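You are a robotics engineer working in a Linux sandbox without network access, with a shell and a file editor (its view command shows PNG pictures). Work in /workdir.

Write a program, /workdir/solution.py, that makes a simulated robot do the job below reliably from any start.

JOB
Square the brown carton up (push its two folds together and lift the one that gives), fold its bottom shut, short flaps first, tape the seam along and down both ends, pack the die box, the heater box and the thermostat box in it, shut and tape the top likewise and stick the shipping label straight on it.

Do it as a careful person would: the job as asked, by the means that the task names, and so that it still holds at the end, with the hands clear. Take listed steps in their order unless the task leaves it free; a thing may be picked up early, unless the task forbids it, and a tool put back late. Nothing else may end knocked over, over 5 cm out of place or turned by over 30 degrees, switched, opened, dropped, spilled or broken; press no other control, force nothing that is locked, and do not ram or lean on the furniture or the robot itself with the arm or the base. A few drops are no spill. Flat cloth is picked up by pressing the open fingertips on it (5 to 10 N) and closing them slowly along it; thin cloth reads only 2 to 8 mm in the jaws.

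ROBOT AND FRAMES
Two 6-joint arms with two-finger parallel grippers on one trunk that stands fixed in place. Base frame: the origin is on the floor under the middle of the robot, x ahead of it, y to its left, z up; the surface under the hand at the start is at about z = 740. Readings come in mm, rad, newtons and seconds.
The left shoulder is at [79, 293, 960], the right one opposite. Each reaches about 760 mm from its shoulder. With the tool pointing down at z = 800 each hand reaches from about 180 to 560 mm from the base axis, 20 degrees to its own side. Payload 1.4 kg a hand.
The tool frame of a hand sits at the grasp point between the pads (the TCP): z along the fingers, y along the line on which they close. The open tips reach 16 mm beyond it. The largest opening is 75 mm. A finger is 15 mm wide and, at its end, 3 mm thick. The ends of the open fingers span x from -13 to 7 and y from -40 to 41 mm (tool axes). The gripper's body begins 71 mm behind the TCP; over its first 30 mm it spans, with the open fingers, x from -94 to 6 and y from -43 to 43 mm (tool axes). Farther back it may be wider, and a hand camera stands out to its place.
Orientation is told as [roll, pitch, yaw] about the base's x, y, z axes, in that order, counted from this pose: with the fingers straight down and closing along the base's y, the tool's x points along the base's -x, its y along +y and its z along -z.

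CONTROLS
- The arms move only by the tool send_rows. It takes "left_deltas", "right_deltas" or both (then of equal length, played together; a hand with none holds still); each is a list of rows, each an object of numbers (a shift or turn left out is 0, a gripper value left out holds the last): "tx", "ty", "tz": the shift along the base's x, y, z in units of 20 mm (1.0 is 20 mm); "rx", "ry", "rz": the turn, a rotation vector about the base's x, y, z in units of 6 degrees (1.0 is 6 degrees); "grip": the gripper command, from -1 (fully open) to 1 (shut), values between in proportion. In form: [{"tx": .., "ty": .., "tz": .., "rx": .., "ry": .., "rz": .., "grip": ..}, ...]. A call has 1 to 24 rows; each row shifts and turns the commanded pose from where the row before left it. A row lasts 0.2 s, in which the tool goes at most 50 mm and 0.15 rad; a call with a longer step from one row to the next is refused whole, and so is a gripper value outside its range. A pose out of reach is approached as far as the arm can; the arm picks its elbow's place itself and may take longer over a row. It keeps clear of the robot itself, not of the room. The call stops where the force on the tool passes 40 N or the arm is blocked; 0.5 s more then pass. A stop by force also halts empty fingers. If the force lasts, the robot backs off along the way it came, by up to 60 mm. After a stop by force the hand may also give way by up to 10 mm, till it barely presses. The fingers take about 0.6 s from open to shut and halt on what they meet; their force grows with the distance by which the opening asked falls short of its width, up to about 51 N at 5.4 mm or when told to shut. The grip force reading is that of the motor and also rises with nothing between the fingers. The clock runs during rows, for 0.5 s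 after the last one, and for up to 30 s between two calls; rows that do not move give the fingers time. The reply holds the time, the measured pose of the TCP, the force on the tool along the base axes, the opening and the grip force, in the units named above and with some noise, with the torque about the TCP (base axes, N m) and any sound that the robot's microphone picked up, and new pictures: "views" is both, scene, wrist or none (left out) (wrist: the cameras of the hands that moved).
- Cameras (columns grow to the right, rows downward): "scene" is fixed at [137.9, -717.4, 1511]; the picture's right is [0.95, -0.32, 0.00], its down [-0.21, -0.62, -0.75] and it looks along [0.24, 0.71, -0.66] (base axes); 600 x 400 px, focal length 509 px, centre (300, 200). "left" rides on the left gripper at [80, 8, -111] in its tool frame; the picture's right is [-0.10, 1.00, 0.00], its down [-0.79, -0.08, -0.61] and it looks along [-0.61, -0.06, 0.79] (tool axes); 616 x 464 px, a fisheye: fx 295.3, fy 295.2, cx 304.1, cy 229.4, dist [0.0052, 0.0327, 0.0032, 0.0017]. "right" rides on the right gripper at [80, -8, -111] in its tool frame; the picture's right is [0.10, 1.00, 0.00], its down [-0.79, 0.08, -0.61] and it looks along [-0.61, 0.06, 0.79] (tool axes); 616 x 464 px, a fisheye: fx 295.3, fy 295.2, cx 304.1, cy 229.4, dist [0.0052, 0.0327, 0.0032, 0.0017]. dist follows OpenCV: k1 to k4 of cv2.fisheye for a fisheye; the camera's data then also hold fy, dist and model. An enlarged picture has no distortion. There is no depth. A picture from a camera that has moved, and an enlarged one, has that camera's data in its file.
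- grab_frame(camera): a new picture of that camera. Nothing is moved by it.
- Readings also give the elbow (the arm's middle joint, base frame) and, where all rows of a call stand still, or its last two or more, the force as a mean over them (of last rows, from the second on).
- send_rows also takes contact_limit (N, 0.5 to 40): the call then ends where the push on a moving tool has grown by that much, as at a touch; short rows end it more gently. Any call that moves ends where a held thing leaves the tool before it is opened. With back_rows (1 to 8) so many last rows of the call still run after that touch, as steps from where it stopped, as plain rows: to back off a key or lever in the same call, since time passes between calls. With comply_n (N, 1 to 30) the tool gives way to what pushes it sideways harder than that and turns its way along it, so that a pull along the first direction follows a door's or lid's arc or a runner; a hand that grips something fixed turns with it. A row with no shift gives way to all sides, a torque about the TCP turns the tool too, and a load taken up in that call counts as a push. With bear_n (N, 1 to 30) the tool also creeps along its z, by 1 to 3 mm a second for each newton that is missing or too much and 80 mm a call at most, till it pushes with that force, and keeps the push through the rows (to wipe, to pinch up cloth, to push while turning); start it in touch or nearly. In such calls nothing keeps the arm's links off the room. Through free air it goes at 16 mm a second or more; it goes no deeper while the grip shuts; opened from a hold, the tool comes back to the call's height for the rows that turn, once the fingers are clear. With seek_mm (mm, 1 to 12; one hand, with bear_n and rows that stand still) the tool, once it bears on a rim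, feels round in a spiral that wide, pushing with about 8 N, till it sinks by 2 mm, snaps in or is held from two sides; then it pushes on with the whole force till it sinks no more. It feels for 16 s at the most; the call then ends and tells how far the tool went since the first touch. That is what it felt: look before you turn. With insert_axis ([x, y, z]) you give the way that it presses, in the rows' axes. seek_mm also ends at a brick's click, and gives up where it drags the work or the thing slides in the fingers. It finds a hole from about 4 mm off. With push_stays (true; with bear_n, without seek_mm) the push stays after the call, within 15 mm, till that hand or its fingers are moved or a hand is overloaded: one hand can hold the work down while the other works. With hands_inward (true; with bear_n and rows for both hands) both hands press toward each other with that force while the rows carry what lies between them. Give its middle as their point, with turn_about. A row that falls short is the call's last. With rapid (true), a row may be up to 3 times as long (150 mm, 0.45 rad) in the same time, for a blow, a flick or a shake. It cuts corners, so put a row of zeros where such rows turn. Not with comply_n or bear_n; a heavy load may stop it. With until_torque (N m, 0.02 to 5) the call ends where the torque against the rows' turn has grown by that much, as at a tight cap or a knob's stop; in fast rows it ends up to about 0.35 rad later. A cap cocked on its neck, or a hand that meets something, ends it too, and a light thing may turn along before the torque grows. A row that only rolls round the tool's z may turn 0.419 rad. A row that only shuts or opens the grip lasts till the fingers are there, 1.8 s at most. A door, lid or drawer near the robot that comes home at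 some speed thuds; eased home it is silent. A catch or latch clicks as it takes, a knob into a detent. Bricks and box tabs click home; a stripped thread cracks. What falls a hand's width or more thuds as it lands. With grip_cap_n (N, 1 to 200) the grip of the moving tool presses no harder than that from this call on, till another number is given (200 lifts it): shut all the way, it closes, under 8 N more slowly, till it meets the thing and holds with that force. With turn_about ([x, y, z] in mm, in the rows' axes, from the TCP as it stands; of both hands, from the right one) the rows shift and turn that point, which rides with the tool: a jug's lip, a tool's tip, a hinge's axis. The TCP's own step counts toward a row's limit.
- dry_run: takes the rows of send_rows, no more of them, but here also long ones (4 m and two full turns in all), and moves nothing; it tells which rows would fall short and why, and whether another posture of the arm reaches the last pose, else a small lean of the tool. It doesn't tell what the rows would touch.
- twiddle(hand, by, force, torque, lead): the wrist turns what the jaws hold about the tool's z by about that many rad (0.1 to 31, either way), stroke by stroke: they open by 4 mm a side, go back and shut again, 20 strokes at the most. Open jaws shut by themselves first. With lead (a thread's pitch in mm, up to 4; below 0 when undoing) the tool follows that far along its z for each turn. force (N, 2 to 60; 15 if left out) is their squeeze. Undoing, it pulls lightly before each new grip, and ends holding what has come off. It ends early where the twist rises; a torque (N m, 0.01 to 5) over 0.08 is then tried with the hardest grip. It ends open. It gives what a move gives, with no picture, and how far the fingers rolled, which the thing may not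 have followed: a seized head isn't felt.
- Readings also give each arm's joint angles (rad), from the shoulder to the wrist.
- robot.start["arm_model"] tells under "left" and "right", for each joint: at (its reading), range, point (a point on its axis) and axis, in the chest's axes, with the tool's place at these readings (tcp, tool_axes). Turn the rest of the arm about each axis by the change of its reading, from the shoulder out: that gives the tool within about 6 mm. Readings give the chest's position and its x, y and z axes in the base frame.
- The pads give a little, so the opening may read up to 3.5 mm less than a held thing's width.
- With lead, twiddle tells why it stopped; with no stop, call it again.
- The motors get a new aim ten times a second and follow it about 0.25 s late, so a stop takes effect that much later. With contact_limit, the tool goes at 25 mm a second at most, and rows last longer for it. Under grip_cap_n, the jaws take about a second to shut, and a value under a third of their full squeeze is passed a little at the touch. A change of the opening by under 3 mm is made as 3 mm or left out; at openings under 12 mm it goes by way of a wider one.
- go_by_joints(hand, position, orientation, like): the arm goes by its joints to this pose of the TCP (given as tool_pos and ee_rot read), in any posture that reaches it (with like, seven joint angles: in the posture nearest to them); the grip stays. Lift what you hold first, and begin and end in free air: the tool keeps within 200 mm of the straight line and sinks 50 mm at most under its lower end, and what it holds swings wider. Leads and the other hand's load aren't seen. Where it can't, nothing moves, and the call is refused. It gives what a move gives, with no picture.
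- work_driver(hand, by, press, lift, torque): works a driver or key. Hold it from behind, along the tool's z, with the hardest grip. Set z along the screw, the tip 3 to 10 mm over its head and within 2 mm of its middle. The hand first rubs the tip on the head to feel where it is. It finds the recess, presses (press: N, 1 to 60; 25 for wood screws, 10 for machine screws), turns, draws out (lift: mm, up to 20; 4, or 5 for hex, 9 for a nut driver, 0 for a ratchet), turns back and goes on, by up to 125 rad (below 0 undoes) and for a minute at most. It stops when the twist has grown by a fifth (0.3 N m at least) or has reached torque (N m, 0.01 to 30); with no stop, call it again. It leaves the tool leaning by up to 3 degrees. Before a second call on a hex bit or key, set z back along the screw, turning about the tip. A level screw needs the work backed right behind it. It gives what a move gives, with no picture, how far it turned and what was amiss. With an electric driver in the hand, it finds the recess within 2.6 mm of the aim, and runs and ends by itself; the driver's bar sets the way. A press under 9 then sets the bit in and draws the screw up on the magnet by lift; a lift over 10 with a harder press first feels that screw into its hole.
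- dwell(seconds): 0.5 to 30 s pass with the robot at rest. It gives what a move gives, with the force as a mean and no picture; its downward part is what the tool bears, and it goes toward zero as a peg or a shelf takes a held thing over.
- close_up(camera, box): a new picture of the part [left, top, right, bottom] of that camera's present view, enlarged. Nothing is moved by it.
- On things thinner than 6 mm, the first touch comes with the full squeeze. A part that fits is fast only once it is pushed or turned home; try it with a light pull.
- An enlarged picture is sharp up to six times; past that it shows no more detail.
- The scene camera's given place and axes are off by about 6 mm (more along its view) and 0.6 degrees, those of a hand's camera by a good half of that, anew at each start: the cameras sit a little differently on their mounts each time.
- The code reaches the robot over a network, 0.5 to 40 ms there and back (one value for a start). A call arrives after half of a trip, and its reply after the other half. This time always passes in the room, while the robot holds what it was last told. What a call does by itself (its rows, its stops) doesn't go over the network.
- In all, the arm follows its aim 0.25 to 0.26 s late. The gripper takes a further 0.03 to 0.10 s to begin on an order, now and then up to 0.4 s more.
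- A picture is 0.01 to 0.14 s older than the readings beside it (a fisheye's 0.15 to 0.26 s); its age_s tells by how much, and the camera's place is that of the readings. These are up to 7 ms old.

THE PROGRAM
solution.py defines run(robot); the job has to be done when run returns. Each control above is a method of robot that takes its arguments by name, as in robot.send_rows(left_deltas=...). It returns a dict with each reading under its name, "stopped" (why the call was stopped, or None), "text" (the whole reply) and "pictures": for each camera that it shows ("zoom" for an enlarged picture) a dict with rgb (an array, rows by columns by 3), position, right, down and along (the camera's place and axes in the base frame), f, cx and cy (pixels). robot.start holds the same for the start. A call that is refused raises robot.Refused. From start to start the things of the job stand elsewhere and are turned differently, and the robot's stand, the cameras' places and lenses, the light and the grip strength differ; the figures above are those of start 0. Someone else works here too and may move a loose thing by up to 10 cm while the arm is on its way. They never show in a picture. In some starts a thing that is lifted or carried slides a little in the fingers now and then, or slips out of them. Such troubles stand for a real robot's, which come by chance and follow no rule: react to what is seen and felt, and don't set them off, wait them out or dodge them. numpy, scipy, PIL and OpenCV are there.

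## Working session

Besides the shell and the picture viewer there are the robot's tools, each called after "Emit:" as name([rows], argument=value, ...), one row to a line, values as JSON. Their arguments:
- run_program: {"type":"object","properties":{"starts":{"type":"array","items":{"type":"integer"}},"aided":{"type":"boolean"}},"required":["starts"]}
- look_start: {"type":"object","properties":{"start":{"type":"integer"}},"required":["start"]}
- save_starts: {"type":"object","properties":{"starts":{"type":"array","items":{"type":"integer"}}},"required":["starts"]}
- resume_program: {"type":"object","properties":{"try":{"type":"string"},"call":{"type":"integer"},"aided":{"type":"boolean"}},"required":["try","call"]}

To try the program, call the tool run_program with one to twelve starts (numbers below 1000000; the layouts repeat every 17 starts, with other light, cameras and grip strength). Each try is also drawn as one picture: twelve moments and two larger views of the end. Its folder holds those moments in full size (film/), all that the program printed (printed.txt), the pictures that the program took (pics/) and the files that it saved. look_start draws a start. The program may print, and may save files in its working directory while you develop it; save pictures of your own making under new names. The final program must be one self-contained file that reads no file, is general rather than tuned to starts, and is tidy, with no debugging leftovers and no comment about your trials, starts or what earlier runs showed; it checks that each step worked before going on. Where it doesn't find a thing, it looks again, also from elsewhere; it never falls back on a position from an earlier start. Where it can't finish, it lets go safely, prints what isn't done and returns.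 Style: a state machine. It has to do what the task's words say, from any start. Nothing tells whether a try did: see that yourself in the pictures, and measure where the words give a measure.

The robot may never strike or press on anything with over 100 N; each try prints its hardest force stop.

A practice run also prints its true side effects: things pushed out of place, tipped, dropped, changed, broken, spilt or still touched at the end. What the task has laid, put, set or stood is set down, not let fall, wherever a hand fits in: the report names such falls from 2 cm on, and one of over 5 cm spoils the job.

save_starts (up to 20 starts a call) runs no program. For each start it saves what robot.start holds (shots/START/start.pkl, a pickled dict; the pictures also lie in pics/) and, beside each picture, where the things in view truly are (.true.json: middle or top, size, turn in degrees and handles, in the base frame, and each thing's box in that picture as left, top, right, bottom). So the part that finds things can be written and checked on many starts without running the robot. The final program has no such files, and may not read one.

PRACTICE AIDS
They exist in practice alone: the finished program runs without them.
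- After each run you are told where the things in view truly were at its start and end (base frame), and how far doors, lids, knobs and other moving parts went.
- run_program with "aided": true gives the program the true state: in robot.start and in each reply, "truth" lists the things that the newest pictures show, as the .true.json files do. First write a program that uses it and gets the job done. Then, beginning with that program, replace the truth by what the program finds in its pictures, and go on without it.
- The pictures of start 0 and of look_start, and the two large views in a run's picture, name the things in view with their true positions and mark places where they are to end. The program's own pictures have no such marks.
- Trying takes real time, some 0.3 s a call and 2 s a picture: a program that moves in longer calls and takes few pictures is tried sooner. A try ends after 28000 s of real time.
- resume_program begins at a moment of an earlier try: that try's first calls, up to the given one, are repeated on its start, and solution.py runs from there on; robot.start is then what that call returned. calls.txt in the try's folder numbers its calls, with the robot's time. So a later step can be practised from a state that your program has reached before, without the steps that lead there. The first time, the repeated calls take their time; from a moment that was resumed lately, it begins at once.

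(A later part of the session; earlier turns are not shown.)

```bash
cd /workdir && cat src/c_things.py src/d_space.py
```

```text
# ---------------------------------------------------------------- the things

class Block:
    """A box, or a cylinder about its third axis; its paint tells how it looks."""
    RING = np.array([(cosd(a), sind(a), z) for a in range(0, 360, 18) for z in (-1, 1)])

    def __init__(self, centre, size, paint=None, axes=np.eye(3), hull=CORNERS):
        self.centre, self.half, self.paint, self.axes, self.hull = V(*centre), V(*size)/2, paint, axes, hull

    def corners(self):
        return self.centre + (self.hull*self.half) @ self.axes.T

    def placed(self, p, R):
        return Block(p + R @ self.centre, 2*self.half, self.paint, R @ self.axes, self.hull)

    def distance(self, points):
        d = np.abs((points - self.centre) @ self.axes)
        if self.hull is self.RING:
            d[..., 0], d[..., 1] = np.hypot(d[..., 0], d[..., 1]), 0
        d = d - self.half
        return np.linalg.norm(np.maximum(d, 0), axis=-1) + np.minimum(d.max(-1), 0)


class Thing:
    """Something that rests on the table. Its state x is its place, its heading and what else may vary, each with a doubt.

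    It looks the same after a turn by period; enough is the share of its edges that a picture has to show."""

    def __init__(self, parts, period=360, enough=0.5, doubt=(15, 15, 10), weight=2.4):
        self.parts, self.period, self.enough, self.weight = parts, period, enough, weight
        self.doubt, self.x = V(*doubt), np.zeros(len(doubt))

    @property
    def place(self):
        return on_table(self.x)

    @property
    def axes(self):
        return rz(self.x[2])

    def blocks(self, x=None):
        x = self.x if x is None else x
        return [part.placed(on_table(x), rz(x[2])) for part in self.parts]

    def corners(self, x=None):
        return np.vstack([block.corners() for block in self.blocks(x)])

    def balls(self):
        """Centres and radii of balls that fill it, in its own axes."""
        found = []
        for part in self.parts:
            radius = min(part.half.min(), 15)
            if radius > 5:
                points = grid(*(np.linspace(radius - half, half - radius, math.ceil(half/radius - 0.3)) for half in part.half))
                points = part.centre + points @ part.axes.T
                found += [(*p, radius + 2) for p in points[part.distance(points) < 5 - radius]]
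        return np.array(found)


class Carton(Thing):
    """The carton, lying or standing. x also holds the angle between its walls and those of the upper four flaps."""
    LONG, SHORT, WALL, FLAP, CARD = 200.0, 140.0, 101.0, 70.0, 4.0

    def __init__(self):
        super().__init__([], 180, 0.4, (15, 15, 10, 0, 0, 0, 0, 0))
        self.lying, self.lower, self.x[3] = True, 0.0, 2.0

    def middle(self, x=None):
        """The middle of the walls."""
        x = self.x if x is None else x
        if self.lying:
            return on_table(x) + (self.CARD + self.SHORT/2*abs(sind(x[3])))*EZ
        return on_table(x) + (52 if self.lower else 121)*EZ

    @property
    def flat(self):
        return self.lying and self.x[3] < 15

    def reach(self):
        """Half its length and half its width on the table."""
        return V(170 if self.flat else 104, 121 if self.lying else 74)

    def blocks(self, x=None):
        x = self.x if x is None else x
        slant, parts = toward(x[3]), []
        for k, (along, width, across, depth, crease) in enumerate(
                [(slant, self.SHORT, EX, self.LONG, 47)]*2 + [(EX, self.LONG, slant, self.SHORT, 51)]*2):
            side = (-1, 1)[k % 2]
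            out = cross(along, EZ)*side*(1 if k < 2 else -1)
            middle = side*depth/2*across + self.CARD/2*out
            parts.append(Block(middle, (width + 4, self.CARD, self.WALL), 'card', np.column_stack([along, out, EZ])))
            for end, angle in ((1, x[4 + k]), (-1, self.lower)):
                flap = cosd(angle)*end*EZ - sind(angle)*out
                parts.append(Block(middle + crease*end*EZ + self.FLAP/2*flap, (width - 5, self.CARD, self.FLAP), 'card',
                                   np.column_stack([along, cross(flap, along), flap])))
        R = rz(x[2]) @ rot(EX, 90) if self.lying else rz(x[2])
        return [part.placed(self.middle(x), R) for part in parts]


BOXES = {'heater box': [Block((0, 0, 18), (115, 46, 36)), Block((0, 0, 36), (115, 46, 0.1), 'pale'),
                        Block((0, 0, 36), (96, 30, 0.1), 'ink')],
         'die box': [Block((0, 0, 20), (110, 52, 40), 'green')], 'thermostat box': [Block((0, 0, 19), (62, 46, 38), 'orange')]}
GUN = [Block((-86.7, -18.5, 29), (127, 20, 29), 'red'), Block((36.4, 9.2, 29), (106, 106, 48), 'orange', hull=Block.RING),
       Block((36.4, 9.2, 54), (74, 74, 1), 'hub', hull=Block.RING), Block((141, -50, 29), (25, 25, 52), 'dark', hull=Block.RING),
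       Block((100, -35, 29), (80, 30, 48), None, rz(-20))]
FEEDER = [Block((0, 30.3, 36.5), (119, 109, 73), 'dark'), Block((0, 0, 75), (76, 114, 0.2), 'white')]
SHEET = [Block((0, 0, 0), (420, 306, 1)), Block((101, -95, 1), (97, 68, 1), 'card'),
         Block((-97, -101, 1), (92, 70, 1), 'card', hull=Block.RING), Block((-45, 0, 1), (84, 62, 1), 'card', hull=Block.RING)]
LEAFLET = [part.placed(V(0, -20, 132), rot(EX, 60)) for part in SHEET]
FINGER = np.array([(6, 0, 16), (6, 3, 16), (-7, 0, 16), (6, 0, -10), (-18, 0, -10), (6, 8, -10)], float)


def things_of_the_job():
    things = {'carton': Carton(), 'label feeder': Thing(FEEDER), 'tape gun': Thing(GUN)}
    return things | {name: Thing(parts, 180, 0.65, weight=1.5) for name, parts in reversed(BOXES.items())}


# ---------------------------------------------------------------- free space

class Space:
    """Plans the arms' ways among the things that are known."""

    def __init__(self, rig):
        self.rig, self.arm, self.things = rig, rig.arm, {}
        chest = V(*rig.now['chest position'])
        self.body = Block(chest - 260*EZ, (250, 900, 600))
        self.room_parts = [Block((500, 0, TABLE - 200), (2000, 3000, 400))]
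        self.random = np.random.default_rng(0)

    def blocks(self, without=()):
        return [block for name, thing in self.things.items() if name not in without for block in thing.blocks()]

    def distance(self, points, without=()):
        """From each point to the nearest thing."""
        return np.min([block.distance(points) for block in self.blocks(without)], 0)

    def clearance(self, h, q, gap=None, without=(), tips=True):
        """Least distance from an arm in these postures to the things, the table and the robot's body."""
        centres, radii = self.arm[h].spheres(q, gap)
        least = (self.body.distance(centres[..., :-Arm.LINKS + 3, :]) - radii[:-Arm.LINKS + 3]).min(-1) + 15
        first = 0 if tips else Arm.TIPS
        for block in self.blocks(without) + self.room_parts:
            least = np.minimum(least, (block.distance(centres[..., first:, :]) - radii[first:]).min(-1))
        return least

    def apart(self, left, right, gaps=(None, None)):
        """Least distance between the arms in these postures."""
        (a, ra), (b, rb) = self.arm[LEFT].spheres(left, gaps[0]), self.arm[RIGHT].spheres(right, gaps[1])
        square = dot(a, a)[..., :, None] + dot(b, b)[..., None, :] - 2*a @ np.swapaxes(b, -1, -2)
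        return (np.sqrt(np.maximum(square, 0)) - ra[:, None] - rb).min((-1, -2))

    def room(self, moving, gap=None):
        """Clearance of the moving arms, also from each other."""
        q = {h: moving.get(h, self.arm[h].q) for h in HANDS}
        least = self.apart(q[LEFT], q[RIGHT]) - 25
        for h in moving:
            least = np.minimum(least, self.clearance(h, q[h]))
        return least

    def free(self, start, end, need):
        """Is the straight way by the joints clear? Near its ends less room will do."""
        n = 2 + int(max(np.abs(end[h] - start[h]).max() for h in end)/0.05)
        s = np.linspace(0, 1, n)
        room = self.room({h: start[h] + s[:, None]*(end[h] - start[h]) for h in end})
        steps = np.arange(n)
        return bool((room >= np.minimum(need, np.minimum(room[0] + 3*steps, room[-1] + 3*steps[::-1]) - 2)).all())

    def route(self, h, end):
        """Postures that lead one arm to a posture."""
        arm = self.arm[h]
        start = arm.q
        for need in (25, 12):
            if self.free({h: start}, {h: end}, need):
                return [end]
            share = self.random.uniform(size=(600, 1))
            vias = start + share*(end - start) + self.random.normal(size=(600, 6))*0.35*self.random.uniform(0.3, 1.5, (600, 1))
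            vias = vias[arm.margin(vias) > 10]
            vias = vias[self.room({h: vias}) > need + 10]
            vias = sorted(vias, key=lambda q: norm(q - start) + norm(q - end))[:80]
            first, second = [], []
            for via in vias:
                there, onward = self.free({h: start}, {h: via}, need), self.free({h: via}, {h: end}, need)
                if there and onward:
                    return [via, end]
                first += [via]*there
                second += [via]*onward
            pairs = sorted(((a, b) for a in first[:12] for b in second[:12]), key=lambda pair: norm(pair[0] - pair[1]))
            for a, b in pairs[:40]:
                if self.free({h: a}, {h: b}, need):
                    return [a, b, end]
        return None

    def travel(self, gaps={}, **ends):
        """Takes the named arms to these postures: together if that is clear, else one by one."""
        ends = {h: q for h, q in ends.items() if np.abs(q - self.arm[h].q).max() > 0.005 or h in gaps}
        if ends and self.free({h: self.arm[h].q for h in ends}, ends, 25):
            return self.rig.move(**{h: Goal(q=q, gap=gaps.get(h)) for h, q in ends.items()})
        while ends:
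            for h in ends:
                way = self.route(h, ends[h]) if self.room({h: ends[h]}) > -15 else None
                if way is not None:
                    self.rig.move(**{h: [Goal(q=q, gap=gaps.get(h)) for q in way]})
                    del ends[h]
                    break
            else:
                raise Trouble(f"no free way for the {' or '.join(ends)} arm")

    def rate(self, h, at, R, point=TIP, **how):
        """How well poses are reached: the lesser of the joints' margin (degrees) and the clearance (mm)."""
        q, margin = self.arm[h].solve(at - R @ point, R)
        return np.minimum(margin, self.clearance(h, q, **how) + 5)

    def approach(self, **goals):
        """Takes the named hands to goals in free air."""
        self.travel({h: goal.gap for h, goal in goals.items() if goal.gap is not None},
                    **{h: self.posture(h, goal.at, goal.R, goal.point) for h, goal in goals.items()})

    def posture(self, h, at, R, point=TIP):
        q, margin = self.arm[h].solve(at - R @ point, R)
        if margin < -5:
            raise Trouble(f'out of reach for the {h} arm')
        return q

    def hiding(self, h, q, eye, points):
        """The share of these points that an arm hides from a camera."""
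        centres, radii = self.arm[h].spheres(q)
        sight, offset = unit(points - eye), centres - eye
        along = offset @ sight.T
        hit = (dot(offset, offset)[..., None] - along**2 < (radii[:, None] + 8)**2) & (along < np.linalg.norm(points - eye, axis=1))
        return hit.any(-2).mean(-1)

    def make_way(self, eye, points, hands=HANDS):
        """Takes the arms out of a camera's sight of these points."""
        ends = {}
        for h in hands:
            arm = self.arm[h]
            turns = (0, 20) if h == LEFT else (-100, -80, -60, -40, -20, 0, 20)
            q = np.radians([(turn, lift, bend, np.clip(pitch - lift - bend, -70, 70), 90, 0) for turn in turns
                            for lift in (-40, -20, 0, 20) for bend in (60, 80, 100, 120) for pitch in (120, 160)])
            q[:, 5] = np.clip(arm.q[5], -0.8, 0.8)
            q = np.vstack([arm.q, q])
            cost = np.abs(q - arm.q).max(1) + 12*self.hiding(h, q, eye, points) + 20*((self.room({h: q}) < 30) | (arm.margin(q) < 8))
            ends[h] = q[np.argmin(cost)]
        self.travel(**ends)
```

```bash
cd /workdir && cat src/e_see.py src/f_sight.py
```

```text
# ---------------------------------------------------------------- seeing

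def ramp(value, low, high):
    return np.clip((value - low)/(high - low), 0, 1)


def disc(radius):
    return cv2.getStructuringElement(cv2.MORPH_ELLIPSE, (2*max(1, round(radius)) + 1,)*2)


def sample(image, uv):
    uv = (uv - 0.5).astype(np.float32)
    return cv2.remap(image, uv[..., 0], uv[..., 1], cv2.INTER_LINEAR, borderMode=cv2.BORDER_CONSTANT)


def fill(image, uv, value):
    cv2.fillConvexPoly(image, cv2.convexHull(np.round(np.clip(uv - 0.5, -3e3, 3e3)*8).astype(np.int32)), value, shift=3)


def white_of(picture):
    """The colour of the pale room in a wide picture."""
    rgb = cv2.blur(picture['rgb'], (5, 5))[::4, ::4].reshape(-1, 3).astype(float)
    rgb = rgb[(rgb.sum(1) > 250) & (rgb.max(1) < 250) & (np.ptp(rgb, axis=1) < 0.25*rgb.max(1))]
    return np.median(rgb/rgb.mean(1, keepdims=True), 0)*np.median(rgb.mean(1))


class View:
    """A picture without distortion. Its camera truly sits off its given place by error: a shift, and a turn about pivot."""
    CHROMA = {'card': (0.19, 0.21, 0.3, 0.7), 'orange': (0.41, 0.35, 0.58, 0.8), 'red': (0.62, 0.02, 0.3, 0.7),
              'hub': (0.62, 0.02, 0.3, 0.7), 'green': (-0.72, 0.47, 0.25, 0.65)}

    def __init__(self, picture, white, unknowns):
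        self.eye = self.pivot = V(*picture['position'])
        self.error, self.doubt, self.gain = np.zeros(6), np.zeros(6), np.zeros((6, unknowns))
        self.axes = np.array([picture['right'], picture['down'], picture['along']], float)
        self.f, self.centre = picture['f'], V(picture['cx'], picture['cy'])
        rgb = picture['rgb']
        if picture.get('model') == 'fisheye':
            lens = np.array([[picture['f'], 0, picture['cx'] - 0.5], [0, picture['fy'], picture['cy'] - 0.5], [0, 0, 1]])
            self.f, self.centre = 260.0, V(400, 260)
            plain = np.array([[self.f, 0, 399.5], [0, self.f, 259.5], [0, 0, 1]])
            maps = cv2.fisheye.initUndistortRectifyMap(lens, V(*picture['dist']), np.eye(3), plain, (800, 520), cv2.CV_32FC1)
            rgb = cv2.remap(rgb, *maps, cv2.INTER_LINEAR)
        self.rgb = cv2.GaussianBlur(rgb.astype(np.float32), (0, 0), 0.8)/white.astype(np.float32)
        self.grey, self.maps = self.rgb.mean(2), {}
        top = self.rgb.max(2) + 0.03
        self.chroma = np.dstack([self.rgb[..., 0] - self.rgb[..., 1], self.rgb[..., 1] - self.rgb[..., 2]])/top[..., None]
        robot = (self.grey < 0.5) & (np.abs(cv2.blur(self.chroma, (5, 5))).sum(2) < 0.25)
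        self.shown = 1 - cv2.dilate(cv2.morphologyEx(robot.astype(np.float32), cv2.MORPH_OPEN, disc(4)), disc(2))
        self.whole = cv2.erode((self.grey > 0.005).astype(np.float32), disc(3))

    def paint(self, name):
        """How much each pixel looks like this paint, from 0 to 1; pale is the brightness with the print taken out."""
        if name not in self.maps:
            if name in self.CHROMA:
                a, b, low, high = self.CHROMA[name]
                share, off = self.chroma @ V(a, b)/(a*a + b*b), np.abs(self.chroma @ V(-b, a))/(a*a + b*b)
                image = ramp(share, low, high)*ramp(off/np.maximum(share, 0.5), 0.45, 0.25)
            elif name == 'dark':
                image = ramp(self.grey, 0.62, 0.42)*ramp(np.abs(self.chroma).sum(2), 0.4, 0.3)
            elif name == 'white':
                image = ramp(self.grey, 0.6, 0.95)
            elif name == 'pale':
                image = np.log(cv2.morphologyEx(self.grey, cv2.MORPH_CLOSE, disc(4)) + 0.05)/0.1
            else:
                colourless = cv2.erode((np.abs(cv2.blur(self.chroma, (5, 5))).sum(2) < 0.22).astype(np.float32), disc(3))
                image = ramp(self.paint('pale') - np.log(self.grey + 0.05)/0.1, 0.8, 2.5)*colourless
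            self.maps[name] = image.astype(np.float32)
        return self.maps[name]

    def visible(self, name):
        return self.shown*self.whole if name in self.CHROMA else self.whole

    def local(self, points, error=None):
        error = self.error if error is None else error
        return ((points - self.pivot - error[:3]) @ exp_rot(error[3:]) + self.pivot - self.eye) @ self.axes.T

    def project(self, points, error=None):
        d = self.local(points, error)
        return self.centre + self.f*d[..., :2]/np.maximum(d[..., 2:], 5.0)

    def hide(self, centres, radii):
        """Leaves out what lies behind these balls."""
        for (u, v), d, radius in zip(self.project(centres), self.local(centres), radii):
            if d[2] > 1.3*radius and max(abs(u), abs(v)) < 3000:
                cv2.circle(self.whole, (round(u), round(v)), round(self.f*radius*norm(d)/d[2]**2), 0, -1)

    def chart(self, name, points, covered):
        """Whether a paint shows (0.5) or not (-0.5) at a grid of points; it doesn't on these blocks."""
        uv, bare = self.project(points), np.ones_like(self.whole)
        for block in covered:
            if self.local(block.corners())[:, 2].min() > 15:
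                fill(bare, self.project(block.corners()), 0)
        image = sample(self.paint(name), uv)
        if name == 'pale':
            image = ramp(image - cv2.GaussianBlur(image, (0, 0), 2.5), -0.3, 0.4)
        elif name == 'ink':
            image = ramp(cv2.GaussianBlur(image, (0, 0), 1.1), 0, 0.25)
        return (image*sample(bare, uv) - 0.5)*sample(self.visible(name), uv)

    def outline(self, blocks):
        """Points on the edges that should show: corners between which each lies, the share of the way, its paint."""
        corners = [block.corners() for block in blocks]
        first = np.cumsum([0] + [len(c) for c in corners])
        uv, depth = self.project(np.vstack(corners)), self.local(np.vstack(corners))[:, 2]
        names = [block.paint != 'ink' and depth[first[k]:first[k + 1]].min() > 15 and block.paint for k, block in enumerate(blocks)]
        codes = np.zeros(self.grey.shape, np.float32)
        for k in np.argsort([-norm(c.max(0)*EZ + c.mean(0)*FLAT - self.eye) for c in corners]):
            if names[k]:
                fill(codes, uv[first[k]:first[k + 1]], names.index(names[k]) + 1)
        found = []
        for k, name in enumerate(names):
            if not name:
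                continue
            hull = first[k] + cv2.convexHull(uv[first[k]:first[k + 1]].astype(np.float32), returnPoints=False)[:, 0]
            for a, b in zip(hull, np.roll(hull, -1)):
                n = min(60, round(norm(uv[b] - uv[a])/7))
                found += [(a, b, (i + 0.5)/n, names.index(name)) for i in range(n)]
        if not found:
            return None
        a, b, share, paint = map(np.array, zip(*found))
        way = unit(uv[b] - uv[a])
        at, normal = uv[a] + share[:, None]*(uv[b] - uv[a]), way[:, ::-1]*V(1, -1)
        inner, outer = sample(codes, at[:, None] + V(-1.5, 3)[:, None]*normal[:, None]).T
        keep = (np.abs(inner - paint - 1) < 0.3) & (np.abs(outer - paint - 1) > 0.7) | (inner + outer == 0)
        return (a[keep], b[keep], share[keep], normal[keep], np.array(names, object)[paint[keep]]) if keep.any() else None

    def edges(self, at, normal, paints, reach):
        """How far along its normal each edge is seen, how clearly, and whether its place is in sight."""
        steps = np.arange(-reach - 3, reach + 4)
        grid = at[:, None] + steps[:, None]*normal[:, None]
        step, sight = np.zeros((2, len(at), 2*reach + 1))
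        for name in set(paints):
            rows = paints == name
            profile, shown = sample(self.paint(name), grid[rows]), sample(self.visible(name), grid[rows])
            windows = np.lib.stride_tricks.sliding_window_view
            change = windows(profile, 7, 1) @ V(0.25, 0.35, 0.4, 0, -0.4, -0.35, -0.25)
            sight[rows] = windows(shown, 7, 1).min(2)
            step[rows] = (np.tanh(change) if name == 'pale' else change)*(sight[rows] > 0.9)
        best = np.argmax(step*(1 - 0.5*(steps[3:-3]/reach)**2), 1).clip(1, 2*reach - 1)
        before, peak, after = (step[np.arange(len(at)), best + k] for k in (-1, 0, 1))
        offset = best - reach + np.clip(0.5*(after - before)/np.maximum(2*peak - before - after, 1e-3), -1, 1)
        return offset, ramp(peak, 0.25, 0.55), sight[:, reach] > 0.9


class Fit:
    """Adjusts the states of things, and the cameras' errors, till the things' edges lie on those seen.

    reach: how far (mm) an edge is sought in each round. match: the share of the edges in sight that lie right."""

    def __init__(self, views, things, bias, spread, reach=(25, 15, 8, 5, 3, 3), starts=None, trust=1.0, guess=None):
        self.things, self.cuts = things, np.cumsum([len(thing.x) for thing in things])[:-1]
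        start = np.concatenate(starts or [thing.x for thing in things])
        doubt = np.concatenate([thing.doubt for thing in things])/trust
        free, root = np.flatnonzero(doubt), np.linalg.cholesky(spread)
        size = len(free) + len(bias) + 6*len(views)
        to_state, to_bias = np.eye(len(start))[:, free]*doubt[free] @ np.eye(size)[:len(free)], root @ np.eye(size)[len(free):][:len(bias)]
        to_error = [view.gain @ to_bias + view.doubt[:, None]*np.eye(size)[size - 6*k - 6:][:6] for k, view in enumerate(views)]
        change = np.zeros(size) if guess is None else np.linalg.lstsq(to_bias, guess - bias, rcond=None)[0]
        for mm in reach:
            x = start + to_state @ change
            blocks, points = self.blocks(x), self.corners(x)
            varied = [self.corners(x + 0.2*np.eye(len(x))[j]) for j in free]
            H, g, tally = np.eye(size), -change, np.full(3, 1e-6)
            for view, gain in zip(views, to_error):
                view.error = view.gain @ bias + gain @ change
                outline = view.outline(blocks)
                if outline is None:
                    continue
                a, b, share, normal, paints = outline

                def places(points, error=None):
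                    uv = view.project(points, error)
                    return uv[a] + share[:, None]*(uv[b] - uv[a])
                at, scale = places(points), np.median(view.local(points[a])[:, 2])/view.f
                offset, clear, sight = view.edges(at, normal, paints, int(np.clip(mm/scale, 3, 45)))
                moved = [(places(other) - at)/0.2 for other in varied]
                moved += [(places(points, view.error + step) - at)/step.max() for step in np.diag([0.2]*3 + [1e-3]*3)]
                J, offset = dot(np.array(moved), normal).T @ np.vstack([to_state[free], gain])*scale, offset*scale
                worth, trial = clear*min(1.0, 7*scale/25)/(0.5 + 0.5*scale)**2, np.zeros(size)
                for tolerance in (0.6*mm, 0.3*mm + 0.3, 0.15*mm + 0.6):
                    weight = worth/(1 + ((offset - J @ trial)/tolerance)**2)
                    trial = np.linalg.solve(np.eye(size) + J.T*weight @ J, J.T @ (weight*offset))
                H, g = H + J.T*weight @ J, g + J.T @ (weight*offset)
                tally += ((clear > 0.3) & (np.abs(offset) < 1.5 + scale) & sight).sum(), sight.sum(), len(sight)
            change = change + np.linalg.solve(H, g)
        left = np.linalg.inv(H)
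        self.states, self.bias = np.split(start + to_state @ change, self.cuts), bias + to_bias @ change
        self.spread, self.doubt = to_bias @ left @ to_bias.T, np.sqrt(np.diag(to_state @ left @ to_state.T))
        self.matched, self.match, self.sight = tally[0], tally[0]/tally[1], tally[1]/tally[2]

    def blocks(self, x):
        return [block for thing, state in zip(self.things, np.split(x, self.cuts)) for block in thing.blocks(state)]

    def corners(self, x):
        return np.vstack([block.corners() for block in self.blocks(x)])


def marks_of(blocks):
    """For each paint of a shape: points that should show it (+1), and points round them that should not (-1)."""
    blocks, groups = [block for block in blocks if block.paint and block.half[:2].max() > 20], []
    for paint in dict.fromkeys(block.paint for block in blocks):
        own, inside = [block for block in blocks if block.paint == paint], []
        for block in own:
            share = block.hull[::1 if block.hull is CORNERS else 3]*np.maximum(0, block.half - 3 - 0.05*block.half.max())
            over = [other for other in blocks if other.paint not in (paint, 'ink') and other.centre[2] > block.centre[2]]
            inside += [p for p in block.centre + np.vstack([share, share*V(0.35, 0.8, 1), share*V(0.85, 0.2, 1)]) @ block.axes.T
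                       if all(other.distance(p*FLAT + other.centre*EZ) > 0 for other in over)]
        corners = np.vstack([block.corners() for block in own])
        rim = corners[cv2.convexHull(corners[:, :2].astype(np.float32), returnPoints=False)[:, 0]]
        around = [a + s*(b - a) + (5 + 0.06*norm(a*FLAT))*unit(cross((b - a)*FLAT, EZ)) for a, b in zip(rim, np.roll(rim, -1, 0))
                  for s in np.linspace(0, 1, 2 + int(norm((b - a)*FLAT)/30))[:-1]]
        groups += [(paint, inside, 1)] + [(paint, around, -1)]*(paint != 'ink')
    return groups


def likely_states(view, thing, low, high, covered, step=5):
    """States between two corners of the table in which a thing's paints show, with their scores; the best first."""
    x = thing.x*(np.arange(len(thing.x)) > 2)
    groups, charts = marks_of(thing.blocks(x)), {}
    pad = int(max(norm(p*FLAT) for _, points, _ in groups for p in points))//step + 2
    xs, ys = (np.arange(low[k]//step - pad, high[k]//step + pad + 1)*step for k in range(2))
    grid = np.stack(np.meshgrid(xs, ys, 0, indexing='ij'), -1)[:, :, 0]
    headings = thing.x[2] + np.arange(-thing.period/2, thing.period/2, 6 if pad > 25 else 12)
    scores = np.zeros((len(groups), len(headings), len(xs) - 2*pad, len(ys) - 2*pad), np.float32)
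    for (paint, points, sign), sums in zip(groups, scores):
        for p in points:
            key = paint, round(p[2]/6)*6
            if key not in charts:
                charts[key] = view.chart(paint, grid + key[1]*EZ, covered)
            shifts = pad + np.round((p[0] + 1j*p[1])*np.exp(1j*np.radians(headings))/step).view(float).reshape(-1, 2).astype(int)
            for total, (i, j) in zip(sums, shifts):
                total += charts[key][i:i + total.shape[0], j:j + total.shape[1]]
        sums *= sign/len(points)
    scores, found = scores.mean(0) + scores.min(0), []
    for _ in range(4):
        k, i, j = np.unravel_index(np.argmax(scores), scores.shape)
        found.append((np.concatenate([[xs[pad + i], ys[pad + j], headings[k]], x[3:]]), float(scores[k, i, j])))
        scores[np.abs(wrap(headings - headings[k], thing.period)) < 25, max(0, i - 6):i + 7, max(0, j - 6):j + 7] = -1
    return found


class Sight:
    """The cameras. They find the things, and their own errors and those of the arms.

    bias: the scene camera's shift and turn, then for each arm its joints' offsets, its shift and that of its camera."""
    REGION = V(150, -700), V(900, 480)
    FIRST = {LEFT: 6, RIGHT: 18}

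    def __init__(self, rig, space):
        self.rig, self.space, self.things = rig, space, things_of_the_job()
        self.white = {camera: white_of(picture) for camera, picture in rig.now['pictures'].items()}
        root = np.diag([6, 6, 8, 0.01, 0.01, 0.01] + 2*[0.01, 0.012, 0.012, 0.05, 0.035, 0.035, 4, 4, 3, 4, 3, 5])
        for h, k in self.FIRST.items():
            root[k + 6:k + 9, k:k + 6] = -rig.arm[h].levers(rig.joints(h), TCP).T @ root[k:k + 6, k:k + 6]
        self.prior = self.bias, self.spread = np.zeros(len(root)), root @ root.T
        self.views = [self.view(camera, rig.now['pictures'][camera], True) for camera in ('scene', *HANDS)]
        self.wide = self.views[0]

    def view(self, camera, picture, check_mount=False):
        view = View(picture, self.white[camera], len(self.bias))
        if camera == 'scene':
            view.gain[:, :6] = np.eye(6)
        else:
            arm, q, k = self.rig.nominal[camera], self.rig.joints(camera), self.FIRST[camera]
            view.pivot, R = arm.pose(q)
            view.gain[:3, k + 9:k + 12] = R
            if check_mount:
                self.check_mount(view, R, self.rig.gap(camera))
            view.gain[:, k:k + 9] = np.block([[arm.levers(q, TCP).T, np.eye(3)], [arm.chain(q)[2].T, np.zeros((3, 3))]])
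            view.doubt = V(1.3, 1.3, 1.3, 0.006, 0.006, 0.006)
        view.error = view.gain @ self.bias
        for h in HANDS:
            centres, radii = self.rig.arm[h].spheres(self.rig.joints(h))
            shown = slice(Arm.FINGERS if h == camera else None)
            view.hide(centres[shown], radii[shown] + 3)
        return view

    def check_mount(self, view, R, gap):
        """Learns how a hand's camera sits from where it shows the open fingers."""
        fingers = Thing([Block(view.pivot + R @ (side*gap/2*EY) - TABLE*EZ, (2, 2*side, 2), 'dark', R, FINGER) for side in (-1, 1)])
        fingers.doubt, view.doubt = np.zeros(3), V(0.5, 0.5, 0.5, 0, 0, 0)
        fit = Fit([view], [fingers], *self.prior, (10, 6, 3, 2, 1.5))
        if fit.match > 0.55:
            self.bias, self.prior = self.bias + fit.bias - self.prior[0], (fit.bias, fit.spread)

    def take(self, camera, points=None, check_mount=False):
        """A new picture; of the scene camera, enlarged round these points."""
        if camera == 'scene' and points is not None:
            uv, size = self.wide.project(points, self.bias[:6]), V(*self.wide.grey.shape[::-1])
            half = np.clip(((np.ptp(uv, axis=0) + 70)/size).max(), 0.25, 1)*size/2
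            middle = np.clip((uv.min(0) + uv.max(0))/2, half, size - half)
            if half[0] < 0.42*size[0]:
                box = [round(v) for v in (*middle - half, *middle + half)]
                return self.view(camera, self.rig.call('close_up', camera=camera, box=box)['pictures']['zoom'])
        return self.view(camera, self.rig.call('grab_frame', camera=camera)['pictures'][camera], check_mount)

    def search(self, view, name, low, high):
        """Seeks a thing between two corners of the table, and notes where it is."""
        thing, best = self.things[name], 0
        view.error = view.gain @ self.bias
        starts = likely_states(view, thing, low, high, self.space.blocks([name]))
        for state, score in [start for start in starts if start[1] > 0.25] + [(thing.x, 0.5)]*(name in self.space.things):
            fit = Fit([view], [thing], self.bias, self.spread, (14, 8, 5, 3, 3), [state])
            score = fit.match + 0.4*score + 0.2*fit.sight
            if fit.match > 0.72 and fit.sight > thing.enough and score > best:
                best, thing.x, self.space.things[name] = score, fit.states[0], thing
        view.error = view.gain @ self.bias
        return best > 0

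    def calibrate(self, views, known, reach, trust):
        """Fits all the known things at once, and learns the errors from that."""
        things = list(self.space.things.values())
        fit = things and Fit(views, things, *known, reach, trust=trust, guess=self.bias)
        if not fit or fit.match < 0.7 or fit.matched < 25:
            return False
        self.bias, self.spread = fit.bias, fit.spread
        for h, k in self.FIRST.items():
            self.rig.arm[h].offset, self.rig.arm[h].shift = fit.bias[k:k + 6], fit.bias[k + 6:k + 9]
        for thing, state in zip(things, fit.states):
            thing.x = state
        return True

    def gather(self, view):
        """Learns from a view, and seeks in it what is still missing."""
        if view.doubt.any() and not self.calibrate([view], (self.bias, 2*self.spread), (35, 25, 15, 8, 5), 8):
            return
        self.views.append(view)
        for name, thing in self.things.items():
            fit = name in self.space.things and Fit([view], [thing], self.bias, self.spread, (6, 3))
            if not fit or fit.match < 0.6 and fit.sight > thing.enough:
                self.search(view, name, *self.REGION)
        self.calibrate(self.views, self.prior, (6, 3), 1)

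    def survey(self):
        """Finds all the things, from the scene camera and from postures of the hands all over the table."""
        first, self.views = self.views, []
        self.gather(first[0])
        table = np.array([(x, y, TABLE) for x in (250, 400, 550) for y in range(-450, 301, 150)])
        self.space.make_way(self.wide.eye, table)
        self.gather(self.take('scene'))
        for view in first[1:]:
            self.gather(view)
        looks = [((400, 200, 890, 0, 10), (330, -170, 860, 30, 0)), ((380, -10, 860, 30, 10), (400, -450, 890, 0, 10)),
                 ((440, -60, 870, 20, 35), (330, -400, 860, -20, 20)), ((300, 220, 900, -10, 0), (400, -230, 860, 25, 30)),
                 ((480, 220, 900, 0, 35), (480, -480, 920, 0, 30)), ((260, 100, 930, 10, -5), (280, -520, 920, -10, 0))]
        for k, look in enumerate(looks):
            if k < 4 or len(self.space.things) < len(self.things):
                self.space.travel(**{h: self.space.posture(h, V(x, y, z), rot(EX, -roll*self.rig.arm[h].side) @ rot(EY, -pitch) @ DOWN)
                                     for h, (x, y, z, roll, pitch) in zip(HANDS, look)})
                for h in HANDS:
                    self.gather(self.take(h, check_mount=True))
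        missing = [name for name in self.things if name not in self.space.things]
        if missing:
            raise Trouble(f"can't find the {' and the '.join(missing)}")
        if not self.calibrate(self.views, self.prior, (4, 3, 3), 1):
            raise Trouble("the pictures don't agree")
        self.turn_by_slots(self.things['carton'])
        self.find_leaflet()

    def find_leaflet(self):
        """The leaflet stands at the back and faces the robot; it is known by its drawings."""
        leaflet = Thing(LEAFLET, 90)
        leaflet.x[2] = -90
        leaflet.x, score = max((likely_states(view, leaflet, *self.REGION, self.space.blocks())[0] for view in self.views),
                               key=lambda found: found[1])
        if score > 0.45:
            self.space.things['leaflet'] = leaflet

    def turn_by_slots(self, carton):
        """The flat carton's heading runs from its short upper panel to its long one; the slots lie between them."""
        def darkness(side):
            lines = np.array([[(side*(u - 30), side*v, 10) for v in (*range(-112, -60, 6), *range(64, 116, 6))] for u in range(-8, 9)])
            total = 0
            for view in self.views:
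                uv = view.project(carton.place + lines @ carton.axes.T)
                shade = (np.log(sample(view.grey, uv) + 0.05)*sample(view.whole, uv).min(0)).sum(1)
                total += np.median(shade) - shade.min()
            return total
        carton.x[2] = wrap(carton.x[2] + 180*(darkness(-1) > darkness(1)))

    def peek(self, h, target, side):
        """Points a hand's camera at a place, from one side or the other."""
        arm = self.rig.arm[h]
        poses = [rz(heading(target - arm.base) + turn) @ rot(EX, roll) @ rot(EY, -pitch) @ DOWN
                 for pitch in (5, 20, 35, 50) for roll in (0, 20*side) for turn in (0, 35*side)]
        q, margin = (np.array(part) for part in zip(*(arm.solve(target - far*R[:, 2], R) for far in (170, 230) for R in poses)))
        worth = np.minimum(np.minimum(margin, self.space.room({h: q})), 20) - 0.1*np.arange(len(q))
        if worth.max() > 0:
            self.space.travel(**{h: q[np.argmax(worth)]})
        return worth.max() > 0

    def glances(self, points, camera, free):
        """Ever more laborious views of these points; only the free hands are moved for them."""
        if camera:
            yield self.take(camera)
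        uv = self.wide.project(points, self.bias[:6])
        if ((uv > 0) & (uv < self.wide.grey.shape[::-1])).all(1).mean() > 0.6:
            if sum(self.space.hiding(h, self.rig.joints(h), self.wide.eye, points) for h in HANDS) < 0.3 or not free:
                yield self.take('scene', points)
            if free:
                self.space.make_way(self.wide.eye, points, free)
                yield self.take('scene', points)
        middle = points.mean(0)
        for h in sorted(free, key=lambda h: norm(middle - self.rig.arm[h].base)):
            for side in (1, -1):
                if self.peek(h, middle, side):
                    yield self.take(h)
        yield self.take('scene')

    def locate(self, name, camera=None, free=HANDS):
        """Finds a thing again; this hand's camera is tried first. Returns how far it lay from where it was believed."""
        thing = self.things[name]
        before = thing.corners()
        for view in self.glances(before, camera, free):
            if self.search(view, name, thing.x[:2] - 150, thing.x[:2] + 150):
                self.last = view
                return float(np.linalg.norm(thing.corners() - before, axis=1).max())
        raise Trouble(f"can't find the {name}")

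    def recheck(self, name, *cameras):
        """A last look before a thing is touched: is it still where it was?"""
        thing = self.things[name]
        fit = Fit([self.take(camera, thing.corners()) for camera in cameras], [thing], self.bias, self.spread, (10, 6, 3, 3), trust=3)
        if fit.match < 0.55 and fit.sight > 0.1:
            raise Trouble(f'the {name} is no longer where it was')
        if fit.matched > 25:
            thing.x = fit.states[0]
        return fit
```

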